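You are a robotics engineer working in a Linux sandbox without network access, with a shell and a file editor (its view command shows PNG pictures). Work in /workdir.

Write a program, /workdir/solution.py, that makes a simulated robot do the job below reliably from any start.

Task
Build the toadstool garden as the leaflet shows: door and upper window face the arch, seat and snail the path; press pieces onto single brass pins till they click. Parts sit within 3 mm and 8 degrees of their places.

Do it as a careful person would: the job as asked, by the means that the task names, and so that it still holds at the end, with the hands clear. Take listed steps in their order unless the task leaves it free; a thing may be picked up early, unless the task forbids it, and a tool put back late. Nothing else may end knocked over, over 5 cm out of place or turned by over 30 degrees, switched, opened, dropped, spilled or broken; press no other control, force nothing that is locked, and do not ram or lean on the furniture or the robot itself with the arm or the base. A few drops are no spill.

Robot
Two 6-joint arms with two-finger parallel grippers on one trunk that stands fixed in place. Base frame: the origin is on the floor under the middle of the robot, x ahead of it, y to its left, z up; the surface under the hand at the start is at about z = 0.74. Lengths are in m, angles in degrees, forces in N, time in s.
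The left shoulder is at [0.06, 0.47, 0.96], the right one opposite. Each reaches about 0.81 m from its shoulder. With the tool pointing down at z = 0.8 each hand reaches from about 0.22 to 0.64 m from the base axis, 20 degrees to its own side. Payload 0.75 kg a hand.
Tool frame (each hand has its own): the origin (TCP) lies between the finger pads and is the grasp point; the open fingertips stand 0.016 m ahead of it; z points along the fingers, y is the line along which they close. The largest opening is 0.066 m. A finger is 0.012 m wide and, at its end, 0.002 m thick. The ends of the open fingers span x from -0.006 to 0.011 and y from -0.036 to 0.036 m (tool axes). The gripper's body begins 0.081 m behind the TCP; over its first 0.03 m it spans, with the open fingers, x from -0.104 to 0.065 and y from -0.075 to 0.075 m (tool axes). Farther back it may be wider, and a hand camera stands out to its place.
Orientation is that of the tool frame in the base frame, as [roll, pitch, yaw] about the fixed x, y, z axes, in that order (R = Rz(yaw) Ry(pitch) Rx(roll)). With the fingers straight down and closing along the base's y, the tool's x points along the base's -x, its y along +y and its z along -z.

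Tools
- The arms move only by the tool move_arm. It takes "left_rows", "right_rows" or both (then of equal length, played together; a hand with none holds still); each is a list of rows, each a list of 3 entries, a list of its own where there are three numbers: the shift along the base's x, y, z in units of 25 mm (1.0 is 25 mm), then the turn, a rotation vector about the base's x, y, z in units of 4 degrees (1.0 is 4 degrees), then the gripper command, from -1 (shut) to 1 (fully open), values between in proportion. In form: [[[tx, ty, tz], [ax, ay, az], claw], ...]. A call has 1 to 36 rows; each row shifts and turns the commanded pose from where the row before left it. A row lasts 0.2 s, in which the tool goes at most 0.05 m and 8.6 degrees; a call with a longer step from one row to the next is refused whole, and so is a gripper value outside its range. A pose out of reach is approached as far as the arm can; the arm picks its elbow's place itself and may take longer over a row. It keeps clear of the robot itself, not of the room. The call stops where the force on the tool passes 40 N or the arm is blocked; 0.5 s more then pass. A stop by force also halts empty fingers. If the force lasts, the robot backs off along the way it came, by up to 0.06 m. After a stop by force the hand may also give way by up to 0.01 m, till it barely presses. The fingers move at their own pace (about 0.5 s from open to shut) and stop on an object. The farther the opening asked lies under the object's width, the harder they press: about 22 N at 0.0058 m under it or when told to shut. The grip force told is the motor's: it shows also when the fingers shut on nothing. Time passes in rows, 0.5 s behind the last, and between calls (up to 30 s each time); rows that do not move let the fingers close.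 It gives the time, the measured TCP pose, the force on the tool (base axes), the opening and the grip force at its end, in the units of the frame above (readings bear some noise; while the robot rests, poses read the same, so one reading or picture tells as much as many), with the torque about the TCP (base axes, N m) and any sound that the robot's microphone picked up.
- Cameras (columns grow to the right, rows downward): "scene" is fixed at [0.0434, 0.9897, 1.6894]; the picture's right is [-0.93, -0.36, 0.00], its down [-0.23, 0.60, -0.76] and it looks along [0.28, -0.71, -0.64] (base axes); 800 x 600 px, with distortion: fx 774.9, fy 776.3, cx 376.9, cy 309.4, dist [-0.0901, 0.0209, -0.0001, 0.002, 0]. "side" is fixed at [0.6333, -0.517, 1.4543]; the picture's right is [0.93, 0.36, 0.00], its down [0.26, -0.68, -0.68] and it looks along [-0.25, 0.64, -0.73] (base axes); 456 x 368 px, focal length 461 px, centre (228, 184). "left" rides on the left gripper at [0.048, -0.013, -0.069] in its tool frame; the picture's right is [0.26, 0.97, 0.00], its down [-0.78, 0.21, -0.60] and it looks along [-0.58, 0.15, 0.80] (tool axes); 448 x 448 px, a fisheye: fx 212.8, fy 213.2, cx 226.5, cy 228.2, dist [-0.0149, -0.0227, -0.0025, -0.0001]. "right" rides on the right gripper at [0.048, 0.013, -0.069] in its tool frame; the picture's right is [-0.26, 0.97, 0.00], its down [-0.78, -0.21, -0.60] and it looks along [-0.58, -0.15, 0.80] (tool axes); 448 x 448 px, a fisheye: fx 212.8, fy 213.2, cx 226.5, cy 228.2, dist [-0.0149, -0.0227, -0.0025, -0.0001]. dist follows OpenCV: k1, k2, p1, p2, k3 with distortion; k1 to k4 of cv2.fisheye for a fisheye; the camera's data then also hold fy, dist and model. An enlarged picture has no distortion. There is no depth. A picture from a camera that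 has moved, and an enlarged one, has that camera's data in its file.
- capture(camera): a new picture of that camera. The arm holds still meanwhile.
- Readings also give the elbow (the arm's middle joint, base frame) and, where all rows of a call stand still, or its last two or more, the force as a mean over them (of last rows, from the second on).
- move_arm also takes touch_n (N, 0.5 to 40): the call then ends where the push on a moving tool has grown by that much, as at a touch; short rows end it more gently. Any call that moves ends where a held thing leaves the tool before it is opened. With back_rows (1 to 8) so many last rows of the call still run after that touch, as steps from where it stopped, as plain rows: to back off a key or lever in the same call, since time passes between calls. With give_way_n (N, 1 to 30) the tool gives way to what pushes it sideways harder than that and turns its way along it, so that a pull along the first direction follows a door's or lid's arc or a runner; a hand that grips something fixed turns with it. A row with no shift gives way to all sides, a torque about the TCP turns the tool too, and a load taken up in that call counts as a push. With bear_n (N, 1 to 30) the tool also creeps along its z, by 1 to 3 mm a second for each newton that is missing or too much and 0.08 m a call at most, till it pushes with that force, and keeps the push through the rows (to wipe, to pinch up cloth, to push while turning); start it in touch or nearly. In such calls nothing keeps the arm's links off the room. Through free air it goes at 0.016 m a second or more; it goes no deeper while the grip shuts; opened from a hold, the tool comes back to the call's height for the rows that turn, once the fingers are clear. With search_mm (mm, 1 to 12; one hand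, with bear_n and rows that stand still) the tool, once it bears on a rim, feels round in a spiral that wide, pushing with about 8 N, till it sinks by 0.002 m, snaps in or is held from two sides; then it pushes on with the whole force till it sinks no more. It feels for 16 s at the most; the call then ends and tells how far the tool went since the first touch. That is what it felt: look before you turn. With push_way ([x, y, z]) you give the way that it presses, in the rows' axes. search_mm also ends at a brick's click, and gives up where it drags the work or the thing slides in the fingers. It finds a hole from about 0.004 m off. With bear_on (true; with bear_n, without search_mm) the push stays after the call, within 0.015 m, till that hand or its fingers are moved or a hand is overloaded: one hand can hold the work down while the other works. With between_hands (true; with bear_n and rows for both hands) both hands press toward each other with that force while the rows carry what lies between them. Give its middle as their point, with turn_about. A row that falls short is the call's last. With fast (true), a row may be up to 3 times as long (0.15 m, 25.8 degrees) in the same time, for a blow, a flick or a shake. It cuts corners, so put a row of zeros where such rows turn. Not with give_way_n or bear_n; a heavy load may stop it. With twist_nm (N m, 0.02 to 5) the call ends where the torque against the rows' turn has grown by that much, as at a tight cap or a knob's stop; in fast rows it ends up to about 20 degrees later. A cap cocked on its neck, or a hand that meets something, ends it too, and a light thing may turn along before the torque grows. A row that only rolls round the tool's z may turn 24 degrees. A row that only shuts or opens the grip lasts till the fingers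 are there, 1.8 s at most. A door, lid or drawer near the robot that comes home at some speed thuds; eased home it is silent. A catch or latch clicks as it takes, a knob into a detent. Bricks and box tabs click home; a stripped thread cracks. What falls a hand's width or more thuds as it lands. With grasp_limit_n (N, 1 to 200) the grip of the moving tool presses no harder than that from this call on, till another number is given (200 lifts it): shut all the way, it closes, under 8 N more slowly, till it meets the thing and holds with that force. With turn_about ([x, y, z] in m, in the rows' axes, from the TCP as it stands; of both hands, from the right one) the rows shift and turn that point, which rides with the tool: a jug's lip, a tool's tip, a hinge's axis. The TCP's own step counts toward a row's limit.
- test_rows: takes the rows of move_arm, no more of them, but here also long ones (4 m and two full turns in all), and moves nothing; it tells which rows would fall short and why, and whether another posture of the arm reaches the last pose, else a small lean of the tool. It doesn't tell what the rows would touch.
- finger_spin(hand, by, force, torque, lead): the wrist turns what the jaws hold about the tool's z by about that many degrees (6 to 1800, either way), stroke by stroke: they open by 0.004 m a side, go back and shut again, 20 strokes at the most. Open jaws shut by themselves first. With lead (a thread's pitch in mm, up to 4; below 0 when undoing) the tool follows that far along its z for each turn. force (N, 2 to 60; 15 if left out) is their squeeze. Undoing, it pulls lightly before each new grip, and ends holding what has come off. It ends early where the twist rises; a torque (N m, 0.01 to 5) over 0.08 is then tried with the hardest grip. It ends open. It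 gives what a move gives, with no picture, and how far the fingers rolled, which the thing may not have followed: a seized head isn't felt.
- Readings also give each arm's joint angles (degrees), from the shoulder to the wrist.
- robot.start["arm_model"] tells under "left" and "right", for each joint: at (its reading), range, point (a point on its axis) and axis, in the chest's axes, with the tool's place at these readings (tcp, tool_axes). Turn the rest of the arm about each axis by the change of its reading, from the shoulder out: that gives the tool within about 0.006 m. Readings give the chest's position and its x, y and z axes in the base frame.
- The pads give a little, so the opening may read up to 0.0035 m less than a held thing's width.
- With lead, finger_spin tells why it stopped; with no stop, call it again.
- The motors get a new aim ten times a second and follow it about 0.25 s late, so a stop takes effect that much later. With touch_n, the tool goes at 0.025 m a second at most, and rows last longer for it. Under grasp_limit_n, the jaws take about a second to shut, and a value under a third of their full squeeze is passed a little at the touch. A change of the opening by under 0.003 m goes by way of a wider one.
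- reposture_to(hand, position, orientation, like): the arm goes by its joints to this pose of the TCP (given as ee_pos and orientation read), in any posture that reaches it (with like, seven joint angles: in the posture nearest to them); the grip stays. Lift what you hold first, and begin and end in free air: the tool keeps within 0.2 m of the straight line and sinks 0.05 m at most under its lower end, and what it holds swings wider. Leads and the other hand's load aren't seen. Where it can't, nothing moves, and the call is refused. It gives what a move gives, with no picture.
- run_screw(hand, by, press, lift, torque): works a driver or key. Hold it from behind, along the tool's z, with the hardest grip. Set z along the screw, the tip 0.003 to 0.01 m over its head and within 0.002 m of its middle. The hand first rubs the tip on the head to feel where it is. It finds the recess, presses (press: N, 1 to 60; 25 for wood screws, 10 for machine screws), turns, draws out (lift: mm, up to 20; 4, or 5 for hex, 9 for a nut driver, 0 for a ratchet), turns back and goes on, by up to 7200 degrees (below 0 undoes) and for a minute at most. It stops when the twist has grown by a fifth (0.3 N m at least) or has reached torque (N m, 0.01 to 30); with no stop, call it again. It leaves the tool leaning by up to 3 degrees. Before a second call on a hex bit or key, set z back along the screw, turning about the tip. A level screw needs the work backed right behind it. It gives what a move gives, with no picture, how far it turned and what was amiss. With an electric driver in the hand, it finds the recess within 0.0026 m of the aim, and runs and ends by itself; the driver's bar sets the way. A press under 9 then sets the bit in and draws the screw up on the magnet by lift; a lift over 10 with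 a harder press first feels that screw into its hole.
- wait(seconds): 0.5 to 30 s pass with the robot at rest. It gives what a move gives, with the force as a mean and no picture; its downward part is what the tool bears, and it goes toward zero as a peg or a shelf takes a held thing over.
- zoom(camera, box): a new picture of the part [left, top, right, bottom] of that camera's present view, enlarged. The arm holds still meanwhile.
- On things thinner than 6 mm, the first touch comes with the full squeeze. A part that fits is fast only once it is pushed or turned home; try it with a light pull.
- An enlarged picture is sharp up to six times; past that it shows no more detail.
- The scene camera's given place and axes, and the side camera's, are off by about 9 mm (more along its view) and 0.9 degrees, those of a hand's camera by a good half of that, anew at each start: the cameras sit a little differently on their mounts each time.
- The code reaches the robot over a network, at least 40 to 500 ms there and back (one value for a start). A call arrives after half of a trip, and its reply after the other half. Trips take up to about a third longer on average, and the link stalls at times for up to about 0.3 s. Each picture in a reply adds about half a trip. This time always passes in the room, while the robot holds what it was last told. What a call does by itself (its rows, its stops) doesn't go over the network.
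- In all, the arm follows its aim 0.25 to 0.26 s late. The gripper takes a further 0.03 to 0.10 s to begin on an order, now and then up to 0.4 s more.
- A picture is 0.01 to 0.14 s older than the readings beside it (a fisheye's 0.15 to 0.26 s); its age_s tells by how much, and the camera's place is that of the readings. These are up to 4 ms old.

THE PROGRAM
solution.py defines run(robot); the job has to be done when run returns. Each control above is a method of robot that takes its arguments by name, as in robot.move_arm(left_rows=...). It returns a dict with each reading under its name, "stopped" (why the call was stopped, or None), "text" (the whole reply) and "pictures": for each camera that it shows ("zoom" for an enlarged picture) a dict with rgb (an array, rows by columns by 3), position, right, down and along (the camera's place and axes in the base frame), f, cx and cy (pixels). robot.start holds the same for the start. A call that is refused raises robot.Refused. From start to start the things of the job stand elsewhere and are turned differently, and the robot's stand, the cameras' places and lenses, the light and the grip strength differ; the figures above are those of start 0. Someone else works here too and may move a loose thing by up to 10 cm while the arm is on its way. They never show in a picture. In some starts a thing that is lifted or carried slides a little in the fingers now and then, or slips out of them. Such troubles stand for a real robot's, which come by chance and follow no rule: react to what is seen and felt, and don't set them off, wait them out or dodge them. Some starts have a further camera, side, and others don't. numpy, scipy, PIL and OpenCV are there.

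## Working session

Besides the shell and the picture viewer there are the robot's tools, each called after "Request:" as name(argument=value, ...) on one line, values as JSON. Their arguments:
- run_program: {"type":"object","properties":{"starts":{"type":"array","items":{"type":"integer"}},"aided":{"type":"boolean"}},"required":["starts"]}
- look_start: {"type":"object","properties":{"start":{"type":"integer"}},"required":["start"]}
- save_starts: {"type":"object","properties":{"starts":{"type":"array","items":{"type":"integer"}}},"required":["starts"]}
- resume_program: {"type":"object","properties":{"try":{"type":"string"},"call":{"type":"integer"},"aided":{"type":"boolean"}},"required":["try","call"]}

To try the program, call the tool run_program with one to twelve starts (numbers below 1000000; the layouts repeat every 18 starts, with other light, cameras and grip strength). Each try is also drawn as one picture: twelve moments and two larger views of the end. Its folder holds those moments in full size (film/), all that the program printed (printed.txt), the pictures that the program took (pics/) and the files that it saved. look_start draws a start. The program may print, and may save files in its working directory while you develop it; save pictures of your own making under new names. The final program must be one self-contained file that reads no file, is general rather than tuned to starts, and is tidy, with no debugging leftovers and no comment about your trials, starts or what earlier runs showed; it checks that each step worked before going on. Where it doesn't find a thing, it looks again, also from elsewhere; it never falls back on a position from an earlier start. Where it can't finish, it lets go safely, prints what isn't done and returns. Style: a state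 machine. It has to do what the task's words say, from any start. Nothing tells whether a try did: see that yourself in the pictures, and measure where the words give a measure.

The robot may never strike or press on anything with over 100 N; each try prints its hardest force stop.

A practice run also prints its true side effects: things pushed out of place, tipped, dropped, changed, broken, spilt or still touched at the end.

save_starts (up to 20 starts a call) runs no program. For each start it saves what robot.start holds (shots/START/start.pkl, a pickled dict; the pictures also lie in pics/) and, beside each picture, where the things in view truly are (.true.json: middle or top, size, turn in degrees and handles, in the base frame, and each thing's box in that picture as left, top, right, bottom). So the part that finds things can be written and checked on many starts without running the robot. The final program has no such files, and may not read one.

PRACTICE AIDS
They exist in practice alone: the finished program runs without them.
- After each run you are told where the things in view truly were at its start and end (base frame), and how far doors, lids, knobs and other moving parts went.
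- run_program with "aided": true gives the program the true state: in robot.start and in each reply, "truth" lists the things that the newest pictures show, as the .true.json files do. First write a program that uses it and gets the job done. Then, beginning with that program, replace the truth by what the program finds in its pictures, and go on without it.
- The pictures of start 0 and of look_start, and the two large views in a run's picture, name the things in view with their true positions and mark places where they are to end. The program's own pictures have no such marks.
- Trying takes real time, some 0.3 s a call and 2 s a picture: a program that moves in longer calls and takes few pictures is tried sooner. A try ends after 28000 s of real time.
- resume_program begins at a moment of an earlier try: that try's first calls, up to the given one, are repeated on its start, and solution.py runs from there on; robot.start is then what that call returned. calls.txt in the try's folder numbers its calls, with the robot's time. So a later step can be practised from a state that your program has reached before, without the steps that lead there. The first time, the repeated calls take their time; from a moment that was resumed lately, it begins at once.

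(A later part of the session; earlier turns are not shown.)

```bash
cd /workdir && cat src/e_vision.py src/f_lawn.py
```

```text
# ---------------------------------------------------------------- pictures

def colour_space(rgb):
    red, green, blue = np.moveaxis(np.log(np.asarray(rgb, np.float32) + 12), -1, 0)
    return np.stack([(red - green) / 0.06, (blue - green) / 0.07, (red + green + blue) / 0.5], -1)


def likeness_tables():
    """For each colour, how much every RGB value looks like it, from 0 to 1."""
    levels = np.arange(64) * 4 + 2
    values = colour_space(np.stack(np.meshgrid(levels, levels, levels, indexing="ij"), -1).reshape(-1, 3))
    tables = {}
    for name, shades in COLOURS.items():
        shades = colour_space(shades)
        nearest = np.inf
        for dark, light in zip(shades, shades[1:]):
            span = light - dark
            along = np.clip((values - dark) @ span / (span @ span), 0, 1)
            nearest = np.minimum(nearest, ((values - dark - along[:, None] * span) ** 2).sum(1))
        leeway = 4 + 0.06 * np.sum(shades[-1, :2] ** 2)
        tables[name] = (1 / (1 + (nearest / leeway) ** 2)).astype(np.float32)
    return tables


LIKENESS = likeness_tables()


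def colour_index(rgb):
    level = np.clip(rgb, 0, 255).astype(np.int32) // 4
    return level[..., 0] * 4096 + level[..., 1] * 64 + level[..., 2]


def greenish(rgb):
    red, green, blue = np.moveaxis(rgb, -1, 0)
    return (green > 1.14 * red + 2) & (green < 1.7 * red) & (green > 1.4 * blue + 2)


class Picture:
    """A picture without distortion, its camera's pose and what stands in the way."""

    def __init__(self, data, place, gain=1.0, hand=()):
        self.rgb = cv2.GaussianBlur((data["rgb"] * gain).astype(np.float32), (0, 0), 0.6)
        self.size = np.array(self.rgb.shape[1::-1])
        self.focal, self.centre = data["f"], np.array([data["cx"], data["cy"]])
        self.place = place
        self.hand = list(hand)

    def project(self, points):
        seen = apply(inv(self.place), points)
        return seen[..., :2] / np.maximum(seen[..., 2:], MM) * self.focal + self.centre

    def rays(self, pixels):
        flat = (np.asarray(pixels, float) - self.centre) / self.focal
        return np.concatenate([flat, np.ones_like(flat[..., :1])], -1) @ self.place[:3, :3].T

    def onto_level(self, pixels, height):
        rays, eye = self.rays(pixels), self.place[:3, 3]
        return eye + rays * (height - eye[2]) / np.minimum(rays[..., 2:], -0.05)

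    def holds(self, pixels, margin=3):
        return ((pixels > margin) & (pixels < self.size - 1 - margin)).all(-1)

    def colours_at(self, pixels):
        pixels = pixels.astype(np.float32)
        return cv2.remap(self.rgb, pixels[..., 0], pixels[..., 1], cv2.INTER_LINEAR,
                         borderMode=cv2.BORDER_REPLICATE)

    def index(self):
        return colour_index(self.rgb)

    def likeness(self, colour):
        return LIKENESS[colour][self.index]

    def homography(self, plane, cell):
        """The map to pixels from square cells on a frame's x-y plane."""
        lens = np.array([[self.focal, 0, self.centre[0]], [0, self.focal, self.centre[1]], [0, 0, 1]])
        return lens @ (inv(self.place) @ plane)[:3, [0, 1, 3]] * (cell, cell, 1)

    def open_view(self):
        return ~self.cover(self.hand, self.place, 4)

    def shows(self, point, margin=3):
        pixel = self.project(point)
        return bool(self.holds(pixel, margin) and self.open_view[int(pixel[1]), int(pixel[0])])

    def cover(self, solids, place, margin):
        """Mask of the pixels that the solids cover."""
        mask = np.zeros(self.size[::-1], np.uint8)
        for solid in solids:
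            pixels = np.clip(self.project(apply(place, solid.points)), -9999, 9999)
            cv2.fillConvexPoly(mask, cv2.convexHull(pixels.round().astype(np.int32)), 1)
        return cv2.dilate(mask, np.ones((2 * margin + 1,) * 2)) > 0

    def slopes(self, points, pivot):
        """Change of the points' pixels with a shift and a turn about the pivot."""
        axes = self.place[:3, :3]
        seen = (points - self.place[:3, 3]) @ axes
        shift = (axes.T[:2] - seen[:, :2, None] / seen[:, 2:, None] * axes[:, 2]) * self.focal / seen[:, 2:, None]
        return np.concatenate([shift, np.cross((points - pivot)[:, None], shift)], -1)


@dataclass
class Outline:
    points: np.ndarray      # in the shape's frame
    pixels: np.ndarray
    normals: np.ndarray
    colours: np.ndarray


def trace(picture, shape, place, others=(), spacing=3.0):
    """The visible borders of a shape's colours; others are (shape, place) pairs that may hide them."""
    samples, frames = [], []
    for solid in shape:
        pixels = picture.project(apply(place, solid.points))
        frames.append((solid, place, pixels, True))
        corner = cv2.convexHull(pixels.astype(np.float32), returnPoints=False).ravel()
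        after = np.roll(corner, -1)
        sides = pixels[after] - pixels[corner]
        lengths = norm(sides, axis=1) + 1e-9
        ends = np.cumsum(lengths)
        at = np.arange(0.5, ends[-1], max(spacing, ends[-1] / 400))
        k = np.searchsorted(ends, at)
        share = ((ends[k] - at) / lengths[k])[:, None]
        samples.append((solid.points[corner[k]] * share + solid.points[after[k]] * (1 - share),
                        sides[k][:, ::-1] * (1, -1) / lengths[k, None], np.full(len(k), solid.colour)))
    for solids, where in [*others, (picture.hand, picture.place)]:
        frames += [(solid, where, picture.project(apply(where, solid.points)), False) for solid in solids]
    points, normals, colours = (np.concatenate(column) for column in zip(*samples))
    world = apply(place, points)
    pixels = picture.project(world)
    depth = apply(inv(picture.place), world)[:, 2]
    keep = picture.holds(pixels) & (depth > 0.02)
    beside = pixels + 1.5 * normals
    rays = picture.rays(beside)
    for solid, where, spread, own in frames:
        near = np.flatnonzero(keep & ((beside > spread.min(0)) & (beside < spread.max(0))).all(1))
        if len(near):
            entry = solid.entry(apply(inv(where), picture.place[:3, 3]), rays[near] @ where[:3, :3])
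            merged = own & (colours[near] == solid.colour) & np.isfinite(entry)
            keep[near[merged | (entry < depth[near] - 1.2 * MM)]] = False
    return Outline(points[keep], pixels[keep], normals[keep], colours[keep])


def find_edges(picture, outline, span):
    """Offsets along the normals to the likeliest edge of the right colour, and its worth from 0 to 1."""
    steps = np.arange(-span - 2.5, span + 2.6, 0.5)
    strip = picture.colours_at(outline.pixels[:, None] + outline.normals[:, None] * steps[:, None])
    index = colour_index(strip)
    like = np.zeros(index.shape, np.float32)
    for colour in np.unique(outline.colours):
        rows = outline.colours == colour
        like[rows] = LIKENESS[colour][index[rows]]
    change = norm(strip[:, 6:-4] - strip[:, 4:-6], axis=2)
    before, after = norm(strip[:, 5:-5] - strip[:, 3:-7], axis=2), norm(strip[:, 7:-3] - strip[:, 5:-5], axis=2)
    inside, outside = np.maximum(like[:, :-10], like[:, 2:-8]), like[:, 10:]
    contrast = ((strip[:, 9:-1] - strip[:, 1:-9]) ** 2).sum(2)
    worth = ((change >= before) & (change >= after)) * contrast / (contrast + 250) * inside * (1 - 0.8 * outside)
    worth *= change / (change.max(1, keepdims=True) * 0.3 + change * 0.7 + 1e-6)
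    best = np.argmax(worth * np.exp(-(steps[5:-5] / span) ** 2), 1)
    pick = np.arange(len(best)), best
    bend = before[pick] + after[pick] - 2 * change[pick] - 1e-6
    return steps[5:-5][best] + 0.5 * np.clip((before[pick] - after[pick]) / (2 * bend), -1, 1), worth[pick]


UPRIGHT = np.array([50 * MM, 50 * MM, 1.0 * MM, 0.01 * DEG, 0.01 * DEG, 60 * DEG])
FREE = np.array([50 * MM] * 3 + [30 * DEG] * 3)


@dataclass
class Fit:
    place: np.ndarray
    support: float = 0.0    # share of the outline that lies on fitting edges
    length: int = 0         # number of outline points in view
    certainty: np.ndarray = None


def fit_shape(pictures, shape, place, freedom, spans=(6, 4, 2, 2), others=(), prior=None):
    """Moves the shape till its outline lies on the pictures' edges.

    freedom holds the standard deviations about the prior pose, or a whole covariance matrix.
    """
    prior = place if prior is None else prior
    stiffness = np.linalg.inv(freedom) if freedom.ndim == 2 else np.diag(freedom ** -2.0)
    fit = Fit(place)
    for span in spans:
        found = []
        for picture in pictures:
            outline = trace(picture, shape, fit.place, others)
            if len(outline.points):
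                slopes = picture.slopes(apply(fit.place, outline.points), fit.place[:3, 3])
                found.append((np.einsum("ni,nij->nj", outline.normals, slopes), *find_edges(picture, outline, span)))
        if not found:
            return Fit(fit.place)
        slopes, offsets, worth = (np.concatenate(column) for column in zip(*found))
        step = np.zeros(6)
        for width in (span / 2, span / 3, span / 4, span / 4):
            weights = worth / (width ** 2 + (offsets - slopes @ step) ** 2) / 3
            certainty = slopes.T @ (slopes * weights[:, None])
            step = np.linalg.solve(certainty + stiffness,
                                   slopes.T @ (weights * offsets) + stiffness @ gap(fit.place, prior))
        support = np.mean((np.abs(offsets - slopes @ step) < 1.2) * np.minimum(worth / 0.25, 1))
        fit = Fit(nudged(fit.place, step), support, len(worth), certainty)
    return fit


# ---------------------------------------------------------------- the lawn as a ruler

def green_patches(picture, height):
    """Rough poses of the base: the green patches of about its size, the largest first."""
    green = cv2.morphologyEx(greenish(picture.rgb).astype(np.uint8), cv2.MORPH_OPEN, np.ones((3, 3)))
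    borders = cv2.findContours(green, cv2.RETR_EXTERNAL, cv2.CHAIN_APPROX_SIMPLE)[0]
    for border in sorted(borders, key=cv2.contourArea, reverse=True)[:3]:
        flat = picture.onto_level(border[:, 0], height)[:, :2]
        middle, sides, angle = cv2.minAreaRect(flat.astype(np.float32))
        if 0.06 < min(sides) and 0.12 < max(sides) < 0.4:
            yield upright(*middle, height, (angle if sides[0] > sides[1] else angle + 90) * DEG)


class Lawn:
    """A map of the grass, made from one picture of the whole base."""

    CELL = 0.35 * MM

    def __init__(self, picture, base):
        self.texture, self.mask = self.flatten(picture, base)[:2]
        self.keypoints = self.describe(self.texture, self.mask)

    def spots(self, cells, border=0.0):
        flat = np.asarray(cells, float) * self.CELL - LAWN_SIZE / 2 - border
        return np.c_[flat, np.zeros(len(flat))]

    def flatten(self, picture, base, border=0.0):
        """The grain of the grass seen from straight above, and where there is grass."""
        size = ((LAWN_SIZE + 2 * border) / self.CELL).astype(int)
        warp = picture.homography(base @ pose(self.spots([(0, 0)], border)[0]), self.CELL)
        flat = cv2.warpPerspective(picture.rgb, warp, tuple(size), flags=cv2.WARP_INVERSE_MAP | cv2.INTER_CUBIC)
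        mask = cv2.morphologyEx(greenish(flat).astype(np.uint8), cv2.MORPH_CLOSE, np.ones((3, 3)))
        mask = cv2.erode(mask, np.ones((5, 5))).astype(np.float32)
        grain = cv2.GaussianBlur(np.log(np.maximum(flat[..., 0] + flat[..., 1], 0) + 8), (0, 0), 1.0)
        shade = cv2.GaussianBlur(grain * mask, (0, 0), 7) / (cv2.GaussianBlur(mask, (0, 0), 7) + 1e-3)
        return (grain - shade) * mask, mask, warp

    @staticmethod
    def describe(texture, mask):
        grey = np.clip(128 + 600 * texture, 0, 255).astype(np.uint8)
        keypoints, descriptors = cv2.SIFT_create(2500, contrastThreshold=0.02).detectAndCompute(grey, mask.astype(np.uint8))
        return np.float32([keypoint.pt for keypoint in keypoints]), descriptors

    def match_keypoints(self, picture, base):
        texture, mask, warp = self.flatten(picture, base, 0.06)
        cells, descriptors = self.describe(texture, mask)
        if len(cells) < 12:
            return None
        pairs = np.array([(best.queryIdx, best.trainIdx)
                          for best, second in cv2.BFMatcher().knnMatch(descriptors, self.keypoints[1], 2)
                          if best.distance < 0.8 * second.distance])
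        if len(pairs) < 12:
            return None
        here, there = cells[pairs[:, 0]], self.keypoints[0][pairs[:, 1]]
        agree = cv2.findHomography(here, there, cv2.RANSAC, 3)[1].ravel() > 0
        if agree.sum() < 12:
            return None
        return self.spots(there[agree]), cv2.perspectiveTransform(here[None, agree], warp)[0]

    def match_patches(self, picture, base, span):
        texture, mask, warp = self.flatten(picture, base)
        half, edge = 12, 12 + span
        usable = np.minimum(cv2.blur(mask, (2 * half,) * 2), cv2.blur(self.mask, (2 * half,) * 2)) > 0.9
        here, there = [], []
        for y, x in np.argwhere(usable[edge:-edge:20, edge:-edge:20]) * 20 + edge:
            scores = cv2.matchTemplate(self.texture[y - edge:y + edge + 1, x - edge:x + edge + 1],
                                       texture[y - half:y + half + 1, x - half:x + half + 1], cv2.TM_CCOEFF_NORMED)
            _, peak, _, (i, j) = cv2.minMaxLoc(scores)
            if peak > 0.6 and 0 < i < 2 * span and 0 < j < 2 * span:
                low, high = scores[[j, j - 1], [i - 1, i]], scores[[j, j + 1], [i + 1, i]]
                here.append((x, y))
                there.append((x + i - span, y + j - span) + (low - high) / (2 * (low + high - 2 * peak) - 1e-9))
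        if len(here) < 12:
            return None
        return self.spots(there), cv2.perspectiveTransform(np.float64([here]), warp)[0]

    @staticmethod
    def solve(picture, base, matches, freedom):
        """The base's pose that puts the matched spots on their pixels, and how many agree with it."""
        spots, pixels = matches
        pivot = pose(spots.mean(0))
        place = prior = base @ pivot
        for width in (30, 10, 3, 1, 0.5, 0.3, 0.3):
            world = apply(place, spots - pivot[:3, 3])
            misses = pixels - picture.project(world)
            weights = np.repeat(1 / (width ** 2 + (misses ** 2).sum(1)), 2)
            slopes = picture.slopes(world, place[:3, 3]).reshape(-1, 6)
            place = nudged(place, np.linalg.solve(slopes.T @ (slopes * weights[:, None]) + np.diag(freedom ** -2.0),
                                                  slopes.T @ (weights * misses.ravel()) + gap(place, prior) / freedom ** 2))
        return place @ inv(pivot), np.sum(norm(misses, axis=1) < 1)

    def locate(self, picture, base, freedom=FREE):
        """Pose of the base as this picture shows it, or None."""
        for rough in (False, True):
            if rough:
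                matches = self.match_keypoints(picture, base)
                if matches is None:
                    return None
                base = self.solve(picture, base, matches, FREE)[0]
            place = base
            for span in (10, 4):
                matches = self.match_patches(picture, place, span)
                if matches is None:
                    break
                place, agreeing = self.solve(picture, place, matches, freedom)
                if agreeing < max(10, 0.6 * len(matches[0])):
                    break
            else:
                return place
        return None
```

```bash
cd /workdir && cat src/g_arm.py src/h_find.py
```

```text
# ---------------------------------------------------------------- the arms

JOINT_LOW = np.array([-120, -60, 2, -100, 8, -168]) * DEG
JOINT_HIGH = np.array([120, 68, 150, 100, 122, 168]) * DEG
LONGEST_REACH = 0.59
JOINT_PLAY = np.array([0.26, 0.85, 0.45, 0.15, 0.15, 0.25]) * DEG
DROOP_PER_METRE = np.array([0, 2.3, 2.4, 0, 0, 0]) * DEG
FULL_OPENING = 66 * MM


# A finger's sections: (z, inner y, outer y, least x, greatest x) in the tool's frame, shut.
FINGER = [(16, 0, 1.5, -0.8, 9.3), (-33, 3, 24, -23, 24.5), (-42, 3.5, 26, -27, 29), (-72, 5, 26, -20, 20)]


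def finger_points(opening):
    """Corners of both fingers in the tool's frame, in millimetres."""
    finger = np.vstack([box((left, right), (inner, outer), (z,)) for z, inner, outer, left, right in FINGER])
    finger[:, 1] += opening / MM / 2
    return finger, finger * (1, -1, 1)


class Arm:
    """One arm with its camera. Poses are true poses; root, offsets and mount turn readings into them."""

    def __init__(self, robot, side):
        self.robot, self.side = robot, side
        self.sign = 1 if side == "left" else -1
        model = robot.start["arm_model"][side]
        points = np.array(model["point"])
        upper = points[3] - points[1]
        self.shoulder = points[1] + robot.start["chest position"]
        self.upper, self.fore = norm(upper), norm(points[5] - points[3])
        self.hand = norm(model["tcp"] - points[5])
        self.crook = math.atan2(norm(upper[:2]), upper[2]) - model["at"][1] * DEG
        self.offsets, self.root = np.zeros(6), np.eye(4)
        self.take(robot.start)
        self.lens = robot.start["pictures"][side]
        axes = np.array([self.lens[name] for name in ("right", "down", "along")]).T
        self.mount = inv(self.read_pose) @ pose(self.lens["position"], Rotation.from_matrix(axes).as_matrix())
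        self.told_mount = self.mount
        self.gain = np.ones(3)
        self.aim = self.read_pose
        self.senses = np.zeros(6)
        self.claw = 1.0

    # ---- kinematics

    def frames(self, joints):
        """The tool's pose, and each joint's axis and a point on it."""
        waist = rot((0, 0, joints[0]))
        slope = joints[1] + self.crook
        elbow = self.shoulder + waist @ (math.sin(slope), 0, math.cos(slope)) * self.upper
        fore = waist @ rot((0, joints[1] + joints[2] - math.pi / 2, 0)) @ rot((joints[3], 0, 0))
        wrist = elbow + fore[:, 0] * self.fore
        hand = fore @ rot((0, joints[4], 0)) @ rot((joints[5], 0, 0)) @ rot((0, math.pi / 2, 0))
        axes = np.array([(0, 0, 1), waist[:, 1], waist[:, 1], fore[:, 0], fore[:, 1], hand[:, 2]])
        points = np.array([self.shoulder, self.shoulder, elbow, wrist, wrist, wrist])
        return pose(wrist + hand[:, 2] * self.hand, hand), axes, points

    def forward(self, joints):
        return self.root @ self.frames(joints)[0]

    def inverse(self, tool):
        return self.solve(inv(self.root) @ tool)

    def solve(self, tool):
        x, y, z = tool[:3, 3] - tool[:3, 2] * self.hand - self.shoulder
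        out = math.hypot(x, y)
        cosine = min((out ** 2 + z ** 2 - self.upper ** 2 - self.fore ** 2) / (2 * self.upper * self.fore), 1)
        bend = math.acos(cosine)
        waist, elbow = math.atan2(y, x), bend + self.crook
        shoulder = math.atan2(out, z) - math.atan2(self.fore * math.sin(bend), self.upper + self.fore * cosine) - self.crook
        fore = rot((0, 0, waist)) @ rot((0, shoulder + elbow - math.pi / 2, 0))
        wrist = fore.T @ tool[:3, :3] @ rot((0, -math.pi / 2, 0))
        return np.array([waist, shoulder, elbow, math.atan2(wrist[1, 0], -wrist[2, 0]),
                         math.acos(np.clip(wrist[0, 0], -1, 1)), math.atan2(wrist[0, 1], wrist[0, 2])])

    def stretch(self, tool):
        return norm(tool[:3, 3] - tool[:3, 2] * self.hand - self.shoulder)

    def reaches(self, tool):
        if self.stretch(tool) > LONGEST_REACH:
            return False
        joints = self.inverse(tool)
        return bool(((joints > JOINT_LOW) & (joints < JOINT_HIGH)).all())

    def bearing(self, point):
        return math.atan2(point[1] - self.shoulder[1], point[0] - self.shoulder[0])

    def take(self, reply):
        self.reply = reply
        turn = Rotation.from_euler("xyz", reply[self.side + "_orientation"], degrees=True).as_matrix()
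        self.read_pose = pose(reply[self.side + "_ee_pos"], turn)
        self.opening = reply[self.side + "_opening"]
        told = np.delete(reply[self.side + "_joint angles"], 2) * DEG * np.where([1, 0, 0, 1, 0, 1], -self.sign, 1)
        self.read_joints = told + np.clip(self.solve(self.read_pose) - told, -0.05 * DEG, 0.05 * DEG)

    @property
    def joints(self):
        return self.read_joints + self.offsets

    @property
    def tool(self):
        return self.forward(self.joints)

    # ---- motion

    def command_for(self, joints, senses):
        """The angles to command so that the joints, moving in these senses, stop at the given angles."""
        tool, axes, points = self.frames(joints)
        levers = -np.cross(axes, tool[:3, 3] - 0.12 * tool[:3, 2] - points)[:, 2]
        return joints - self.offsets - DROOP_PER_METRE * levers + JOINT_PLAY * senses

    def play(self, commands, **options):
        """Runs through commanded poses; returns why the arm was stopped, if it was."""
        rows = []
        for command in commands:
            step = gap(self.aim, command)
            count = int(max(norm(step[:3]) / 0.048, norm(step[3:]) / (8.4 * DEG))) + 1
            step /= count
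            rows += [[(step[:3] / 0.025).tolist(), (step[3:] / (4 * DEG)).tolist(), float(self.claw)]] * count
            self.aim = command
        for first in range(0, len(rows), 36):
            self.take(self.robot.move_arm(**{self.side + "_rows": rows[first:first + 36]}, **options))
            if self.reply["stopped"]:
                self.forget_aim()
                return self.reply["stopped"]
        return None

    def forget_aim(self):
        """Reckons the commanded pose from the readings, after the robot has changed it by itself."""
        self.aim = self.frames(self.command_for(self.joints, self.senses))[0]

    def follow(self, path, trimmed=False, **options):
        """Moves through joint angles, taking up each joint's play where it turns round.

        A trimmed move also makes up for what the joints miss their aim by now.
        """
        trim = (self.solve(self.aim) - self.command_for(self.joints, self.senses)) * trimmed
        commands, before = [], self.joints
        for joints in path:
            self.senses = np.clip(self.senses + (joints - before) / (0.1 * DEG), -1, 1)
            commands.append(self.frames(self.command_for(joints, self.senses) + trim)[0])
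            before = joints
        return self.play(commands, **options)

    def slide(self, tool, stride=10 * MM, **options):
        """A short, straight and exact move."""
        path = self.line(self.tool, tool, stride)
        return self.follow(path + path[-1:], trimmed=True, **options)

    def settle(self, tool, point, tolerance):
        """Corrects the pose till a point of the tool's frame is where it should be."""
        for _ in range(6):
            miss = apply(tool, point) - apply(self.tool, point)
            log('   settle', miss / MM, gap(self.tool, tool)[3:] / DEG)  # DEV
            if norm(miss * (1, 1, 0.5)) < tolerance:
                break
            self.slide(tool)

    def set_fingers(self, opening, **options):
        self.claw = 2 * np.clip(opening / FULL_OPENING, 0, 1) - 1
        self.play([self.aim], **options)

    def within_reach(self, tool):
        """The pose, drawn towards the shoulder as far as it is out of reach."""
        wrist = tool[:3, 3] - tool[:3, 2] * self.hand - self.shoulder
        out = norm(wrist[:2])
        excess = max(0.0, out - math.sqrt((LONGEST_REACH + 4 * MM) ** 2 - wrist[2] ** 2))
        return pose(-wrist * (1, 1, 0) * excess / out) @ tool

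    def line(self, start, end, stride):
        step = gap(start, end)
        count = int(max(norm(step[:3]), 0.25 * norm(step[3:])) / stride) + 1
        return [self.inverse(self.within_reach(nudged(start, step * k / count))) for k in range(1, count + 1)]

    def swing(self, start, end):
        count = int(np.max(np.abs(end - start) / (np.array([4, 4, 6, 8, 8, 8]) * DEG))) + 1
        return list(np.linspace(start, end, count + 1)[1:])

    def reposture(self, tool):
        """Goes to a pose in free air, and so makes the commanded pose known again."""
        self.senses = np.zeros(6)
        self.aim = self.frames(self.command_for(self.inverse(tool), self.senses))[0]
        self.take(self.robot.reposture_to(
            hand=self.side, position=self.aim[:3, 3].tolist(),
            orientation=Rotation.from_matrix(self.aim[:3, :3]).as_euler("xyz", degrees=True).tolist()))

    def travel(self, goal, room, load=()):
        """Goes straight up, across above everything on the way, and straight down."""
        points = np.vstack([hand_points(self.opening)[::3], *load])
        start = self.tool
        level = min(start[2, 3], goal[2, 3])
        for _ in range(6):
            def lifted(tool):
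                return self.within_reach(raised(tool, max(0.0, level - tool[2, 3])))
            ends = [self.inverse(lifted(tool)) for tool in (start, goal)]
            across = [lifted(self.forward(joints)) for joints in [ends[0]] + self.swing(*ends)]
            needs = [room.lift_needed(apply(tool, points)) + tool[2, 3] for tool in across]
            short = [need for need, tool in zip(needs, across) if need > tool[2, 3] + MM]
            if not short:
                break
            level = max(short)
        path = self.line(start, across[0], 0.025) + [self.inverse(tool) for tool in across + across[-1:]]
        path += self.line(across[-1], goal, 0.02)
        stopped = self.follow(path + path[-1:])
        if stopped:
            raise Trouble("the arm was stopped on its way: " + stopped)

    # ---- camera

    def snap(self, point, half_angle):
        """An enlarged picture about the direction of a point."""
        camera = self.tool @ self.mount
        x, y, z = apply(inv(camera), point)
        off = math.hypot(x, y) + 1e-9
        middle = np.array([x, y]) / off * min(math.atan2(off, z), 62 * DEG - 1.2 * half_angle) * self.lens["f"]
        middle += self.lens["cx"], self.lens["cy"]
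        half = half_angle * self.lens["f"]
        reply = self.robot.zoom(camera=self.side, box=np.r_[middle - half, middle + half].round().astype(int).tolist())
        hand = [Solid("black", apply(inv(self.mount), points * MM) / MM) for points in finger_points(self.opening)]
        keep_shot(self, reply)  # DEV
        return Picture(reply["pictures"]["zoom"], camera, self.gain, hand)

    def viewpoint(self, point, distance, heading, slant, dip=14 * DEG):
        """The tool pose that shows a point from this distance and direction, dip above the picture's middle."""
        camera = hand_axes(heading, slant + dip) @ rot((0, 0, math.pi / 2))
        sight = hand_axes(heading, slant)[:, 2]
        return pose(point - distance * sight, camera) @ inv(self.mount)


def calibrate(sightings, base):
    """Fits the arms' errors to (arm, joint readings, camera pose on the base) triples.

    Returns the base's pose and how badly the sightings fit, where 1 is usual.
    """
    arms = list(dict.fromkeys(arm for arm, _, _ in sightings))
    per_arm = np.r_[np.array([1.5, 0.7, 0.7, 3, 2, 3]) * DEG, [4 * MM] * 3, [0.4 * DEG] * 3,
                    np.array([2.5, 2.5, 1.5]) * MM, np.array([0.4, 0.4, 0.01]) * DEG]
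    spread = np.r_[50 * MM, 50 * MM, 1.5 * MM, 20 * DEG, np.tile(per_arm, len(arms))]
    noise = np.array([0.25 * MM] * 3 + [0.07 * DEG] * 3)

    def unpack(values):
        values = values * spread
        place = upright(*(base[:3, 3] + values[:3]), yaw_of(base) + values[3])
        return place, {arm: (own[:6], nudged(arm.told_mount, own[6:12]),
                             nudged(pose(arm.shoulder), own[12:]) @ pose(-arm.shoulder))
                       for arm, own in zip(arms, values[4:].reshape(-1, 18))}

    def misses(values):
        place, found = unpack(values)
        errors = []
        for arm, joints, camera in sightings:
            offsets, mount, root = found[arm]
            errors.append(gap(root @ arm.frames(joints + offsets)[0] @ mount, place @ camera) / noise)
        return np.concatenate(errors + [values])

    values = least_squares(misses, np.zeros(len(spread)), max_nfev=6).x
    solution = least_squares(misses, values, loss="soft_l1", f_scale=2, max_nfev=6)
    place, found = unpack(solution.x)
    for arm in arms:
        arm.offsets, arm.mount, arm.root = found[arm]
    return place, np.sqrt(np.mean(solution.fun ** 2))


# ---------------------------------------------------------------- finding pieces

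CELL = 2 * MM
CORNER = np.array([0.1, -0.66])     # the maps of the table begin here
CELLS = (420, 660)


def on_level(picture, image, height):
    """An image of the picture's size, laid onto the table's map at some height."""
    return cv2.warpPerspective(image, picture.homography(pose((*CORNER, height)), CELL), CELLS,
                               flags=cv2.WARP_INVERSE_MAP | cv2.INTER_LINEAR)


def colour_spots(pictures, kind, height, count):
    """The places where all pictures show a patch of the kind's colour and size at this height."""
    total = views = 0
    for picture in pictures:
        in_view = picture.open_view.astype(np.float32)
        total = total + on_level(picture, picture.likeness(kind.colour) * in_view, height)
        views = views + on_level(picture, in_view, height)
    share, size = total / (views + 0.2), min(kind.radius, 0.03) / CELL
    score = cv2.GaussianBlur(share, (0, 0), 0.3 * size) - cv2.GaussianBlur(share, (0, 0), 1.2 * size)
    rows, columns = np.nonzero((score == cv2.dilate(score, np.ones((15, 15)))) & (score > 0.04))
    best = np.argsort(-score[rows, columns])[:count]
    return CORNER + np.c_[columns[best], rows[best]] * CELL


def best_views(pictures, point, count=4):
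    """The pictures that show a point, those first that have it near their middle."""
    showing = [picture for picture in pictures if picture.shows(point, 15)]
    return sorted(showing, key=lambda picture: norm(picture.project(point) - picture.size / 2))[:count]


def sweep(pictures, shape, places, radius):
    """Of these poses and all their level shifts within the radius, the one that best frames the shape's colours."""
    shifts = box(*[np.linspace(-radius, radius, 13)] * 2, (0,))
    colours = {solid.colour for solid in shape}
    maps = [{colour: cv2.blur(picture.likeness(colour), (3, 3)) for colour in colours} for picture in pictures]
    best, most = places[0], -1
    for place in places:
        scores, count = np.zeros(len(shifts)), 1
        for picture, likeness in zip(pictures, maps):
            outline = trace(picture, shape, place, spacing=6)
            moves = picture.project(place[:3, 3] + shifts) - picture.project(place[:3, 3])
            step = outline.normals * radius / 7 * picture.focal / norm(place[:3, 3] - picture.place[:3, 3])
            count += len(step)
            for colour in np.unique(outline.colours):
                rows = outline.colours == colour
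                inside, outside = (cv2.remap(likeness[colour], (pixels[rows] + moves[:, None]).astype(np.float32),
                                             None, cv2.INTER_NEAREST)
                                   for pixels in (outline.pixels - step, outline.pixels + step))
                scores += (inside * (1 - outside)).sum(1)
        if scores.max() / count > most:
            best, most = pose(shifts[scores.argmax()]) @ place, scores.max() / count
    return best


def turns_of(kind, place, stride):
    """The pose turned about the vertical into all ways that look different."""
    return [nudged(place, np.r_[0, 0, 0, 0, 0, yaw]) for yaw in np.arange(0, max(kind.period, DEG), stride)]


def examine(pictures, kind, place):
    """Fits a standing piece whose place is known roughly and whose turn is not."""
    views = best_views(pictures, apply(place, kind.core))
    if not views:
        return Fit(place)
    if kind.radius > 16 * MM:
        place = sweep(views, kind.shape, turns_of(kind, place, 30 * DEG)[:6], kind.radius)
    place = sweep(views, kind.shape, turns_of(kind, place, 15 * DEG), 9 * MM)
    return fit_shape(views, kind.shape, place, UPRIGHT, (6, 4, 2))


def turn_by_marks(pictures, kind, place):
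    """A round piece turned so that its door and windows match the pictures, and whether any was seen."""
    marks = [solid for solid in kind.shape if norm(solid.points.mean(0)[:2]) > 0.02]
    spots = skin(marks, 1.5 * MM)
    places = turns_of(kind, place, 3 * DEG)
    found, missed = np.zeros((2, len(places)))
    for picture in pictures:
        marked = np.maximum(picture.likeness("brown"), picture.likeness("pane"))
        points = np.array([apply(turned, spots) for turned in places])
        outward, sight = (points - place[:3, 3]) * (1, 1, 0), picture.place[:3, 3] - points
        facing = (outward * sight).sum(2) / norm(outward, axis=2) / norm(sight, axis=2)
        pixels = picture.project(points)
        columns, rows = np.moveaxis(np.clip(pixels, 0, picture.size - 1).astype(int), -1, 0)
        weights = np.maximum(facing - 0.15, 0) * picture.holds(pixels) * picture.open_view[rows, columns]
        found += (weights * marked[rows, columns]).sum(1)
        missed += (weights * (1 - marked[rows, columns])).sum(1)
    best = np.argmax(found - 0.6 * missed)
    log('   marks', kind.name, found[best].round(1), missed[best].round(1), round(yaw_of(places[best]) / DEG))  # DEV
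    return places[best], bool(found[best] > max(8, missed[best]))


@dataclass(eq=False)
class Piece:
    kind: Kind
    place: np.ndarray
    turn_seen: bool = True

    @property
    def core(self):
        return apply(self.place, self.kind.core)

    def covers(self, point):
        """Whether a point lies in the piece or close above or beside it."""
        return norm(apply(self.place, self.kind.skin[::8])[:, :2] - point[:2], axis=1).min() < 5 * MM


def find_standing(pictures, kind, level, count, known):
    """Up to count pieces of a kind that stand on this level and are not among the known ones."""
    sure, doubtful = [], []
    for spot in colour_spots(pictures, kind, level + kind.core[2], 24):
        if len(sure) < count and not any(piece.covers(spot) for piece in known + sure):
            fit = examine(pictures, kind, upright(*spot, level))
            if fit.length > 40 and not any(piece.covers(fit.place[:2, 3]) for piece in known + sure):
                if fit.support > 0.68:
                    sure.append(Piece(kind, fit.place))
                elif fit.support > 0.5:
                    doubtful.append(fit)
    for fit in sorted(doubtful, key=lambda fit: -fit.support):
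        if len(sure) < count and not any(piece.covers(fit.place[:2, 3]) for piece in sure):
            sure.append(Piece(kind, fit.place))
    return sure
```

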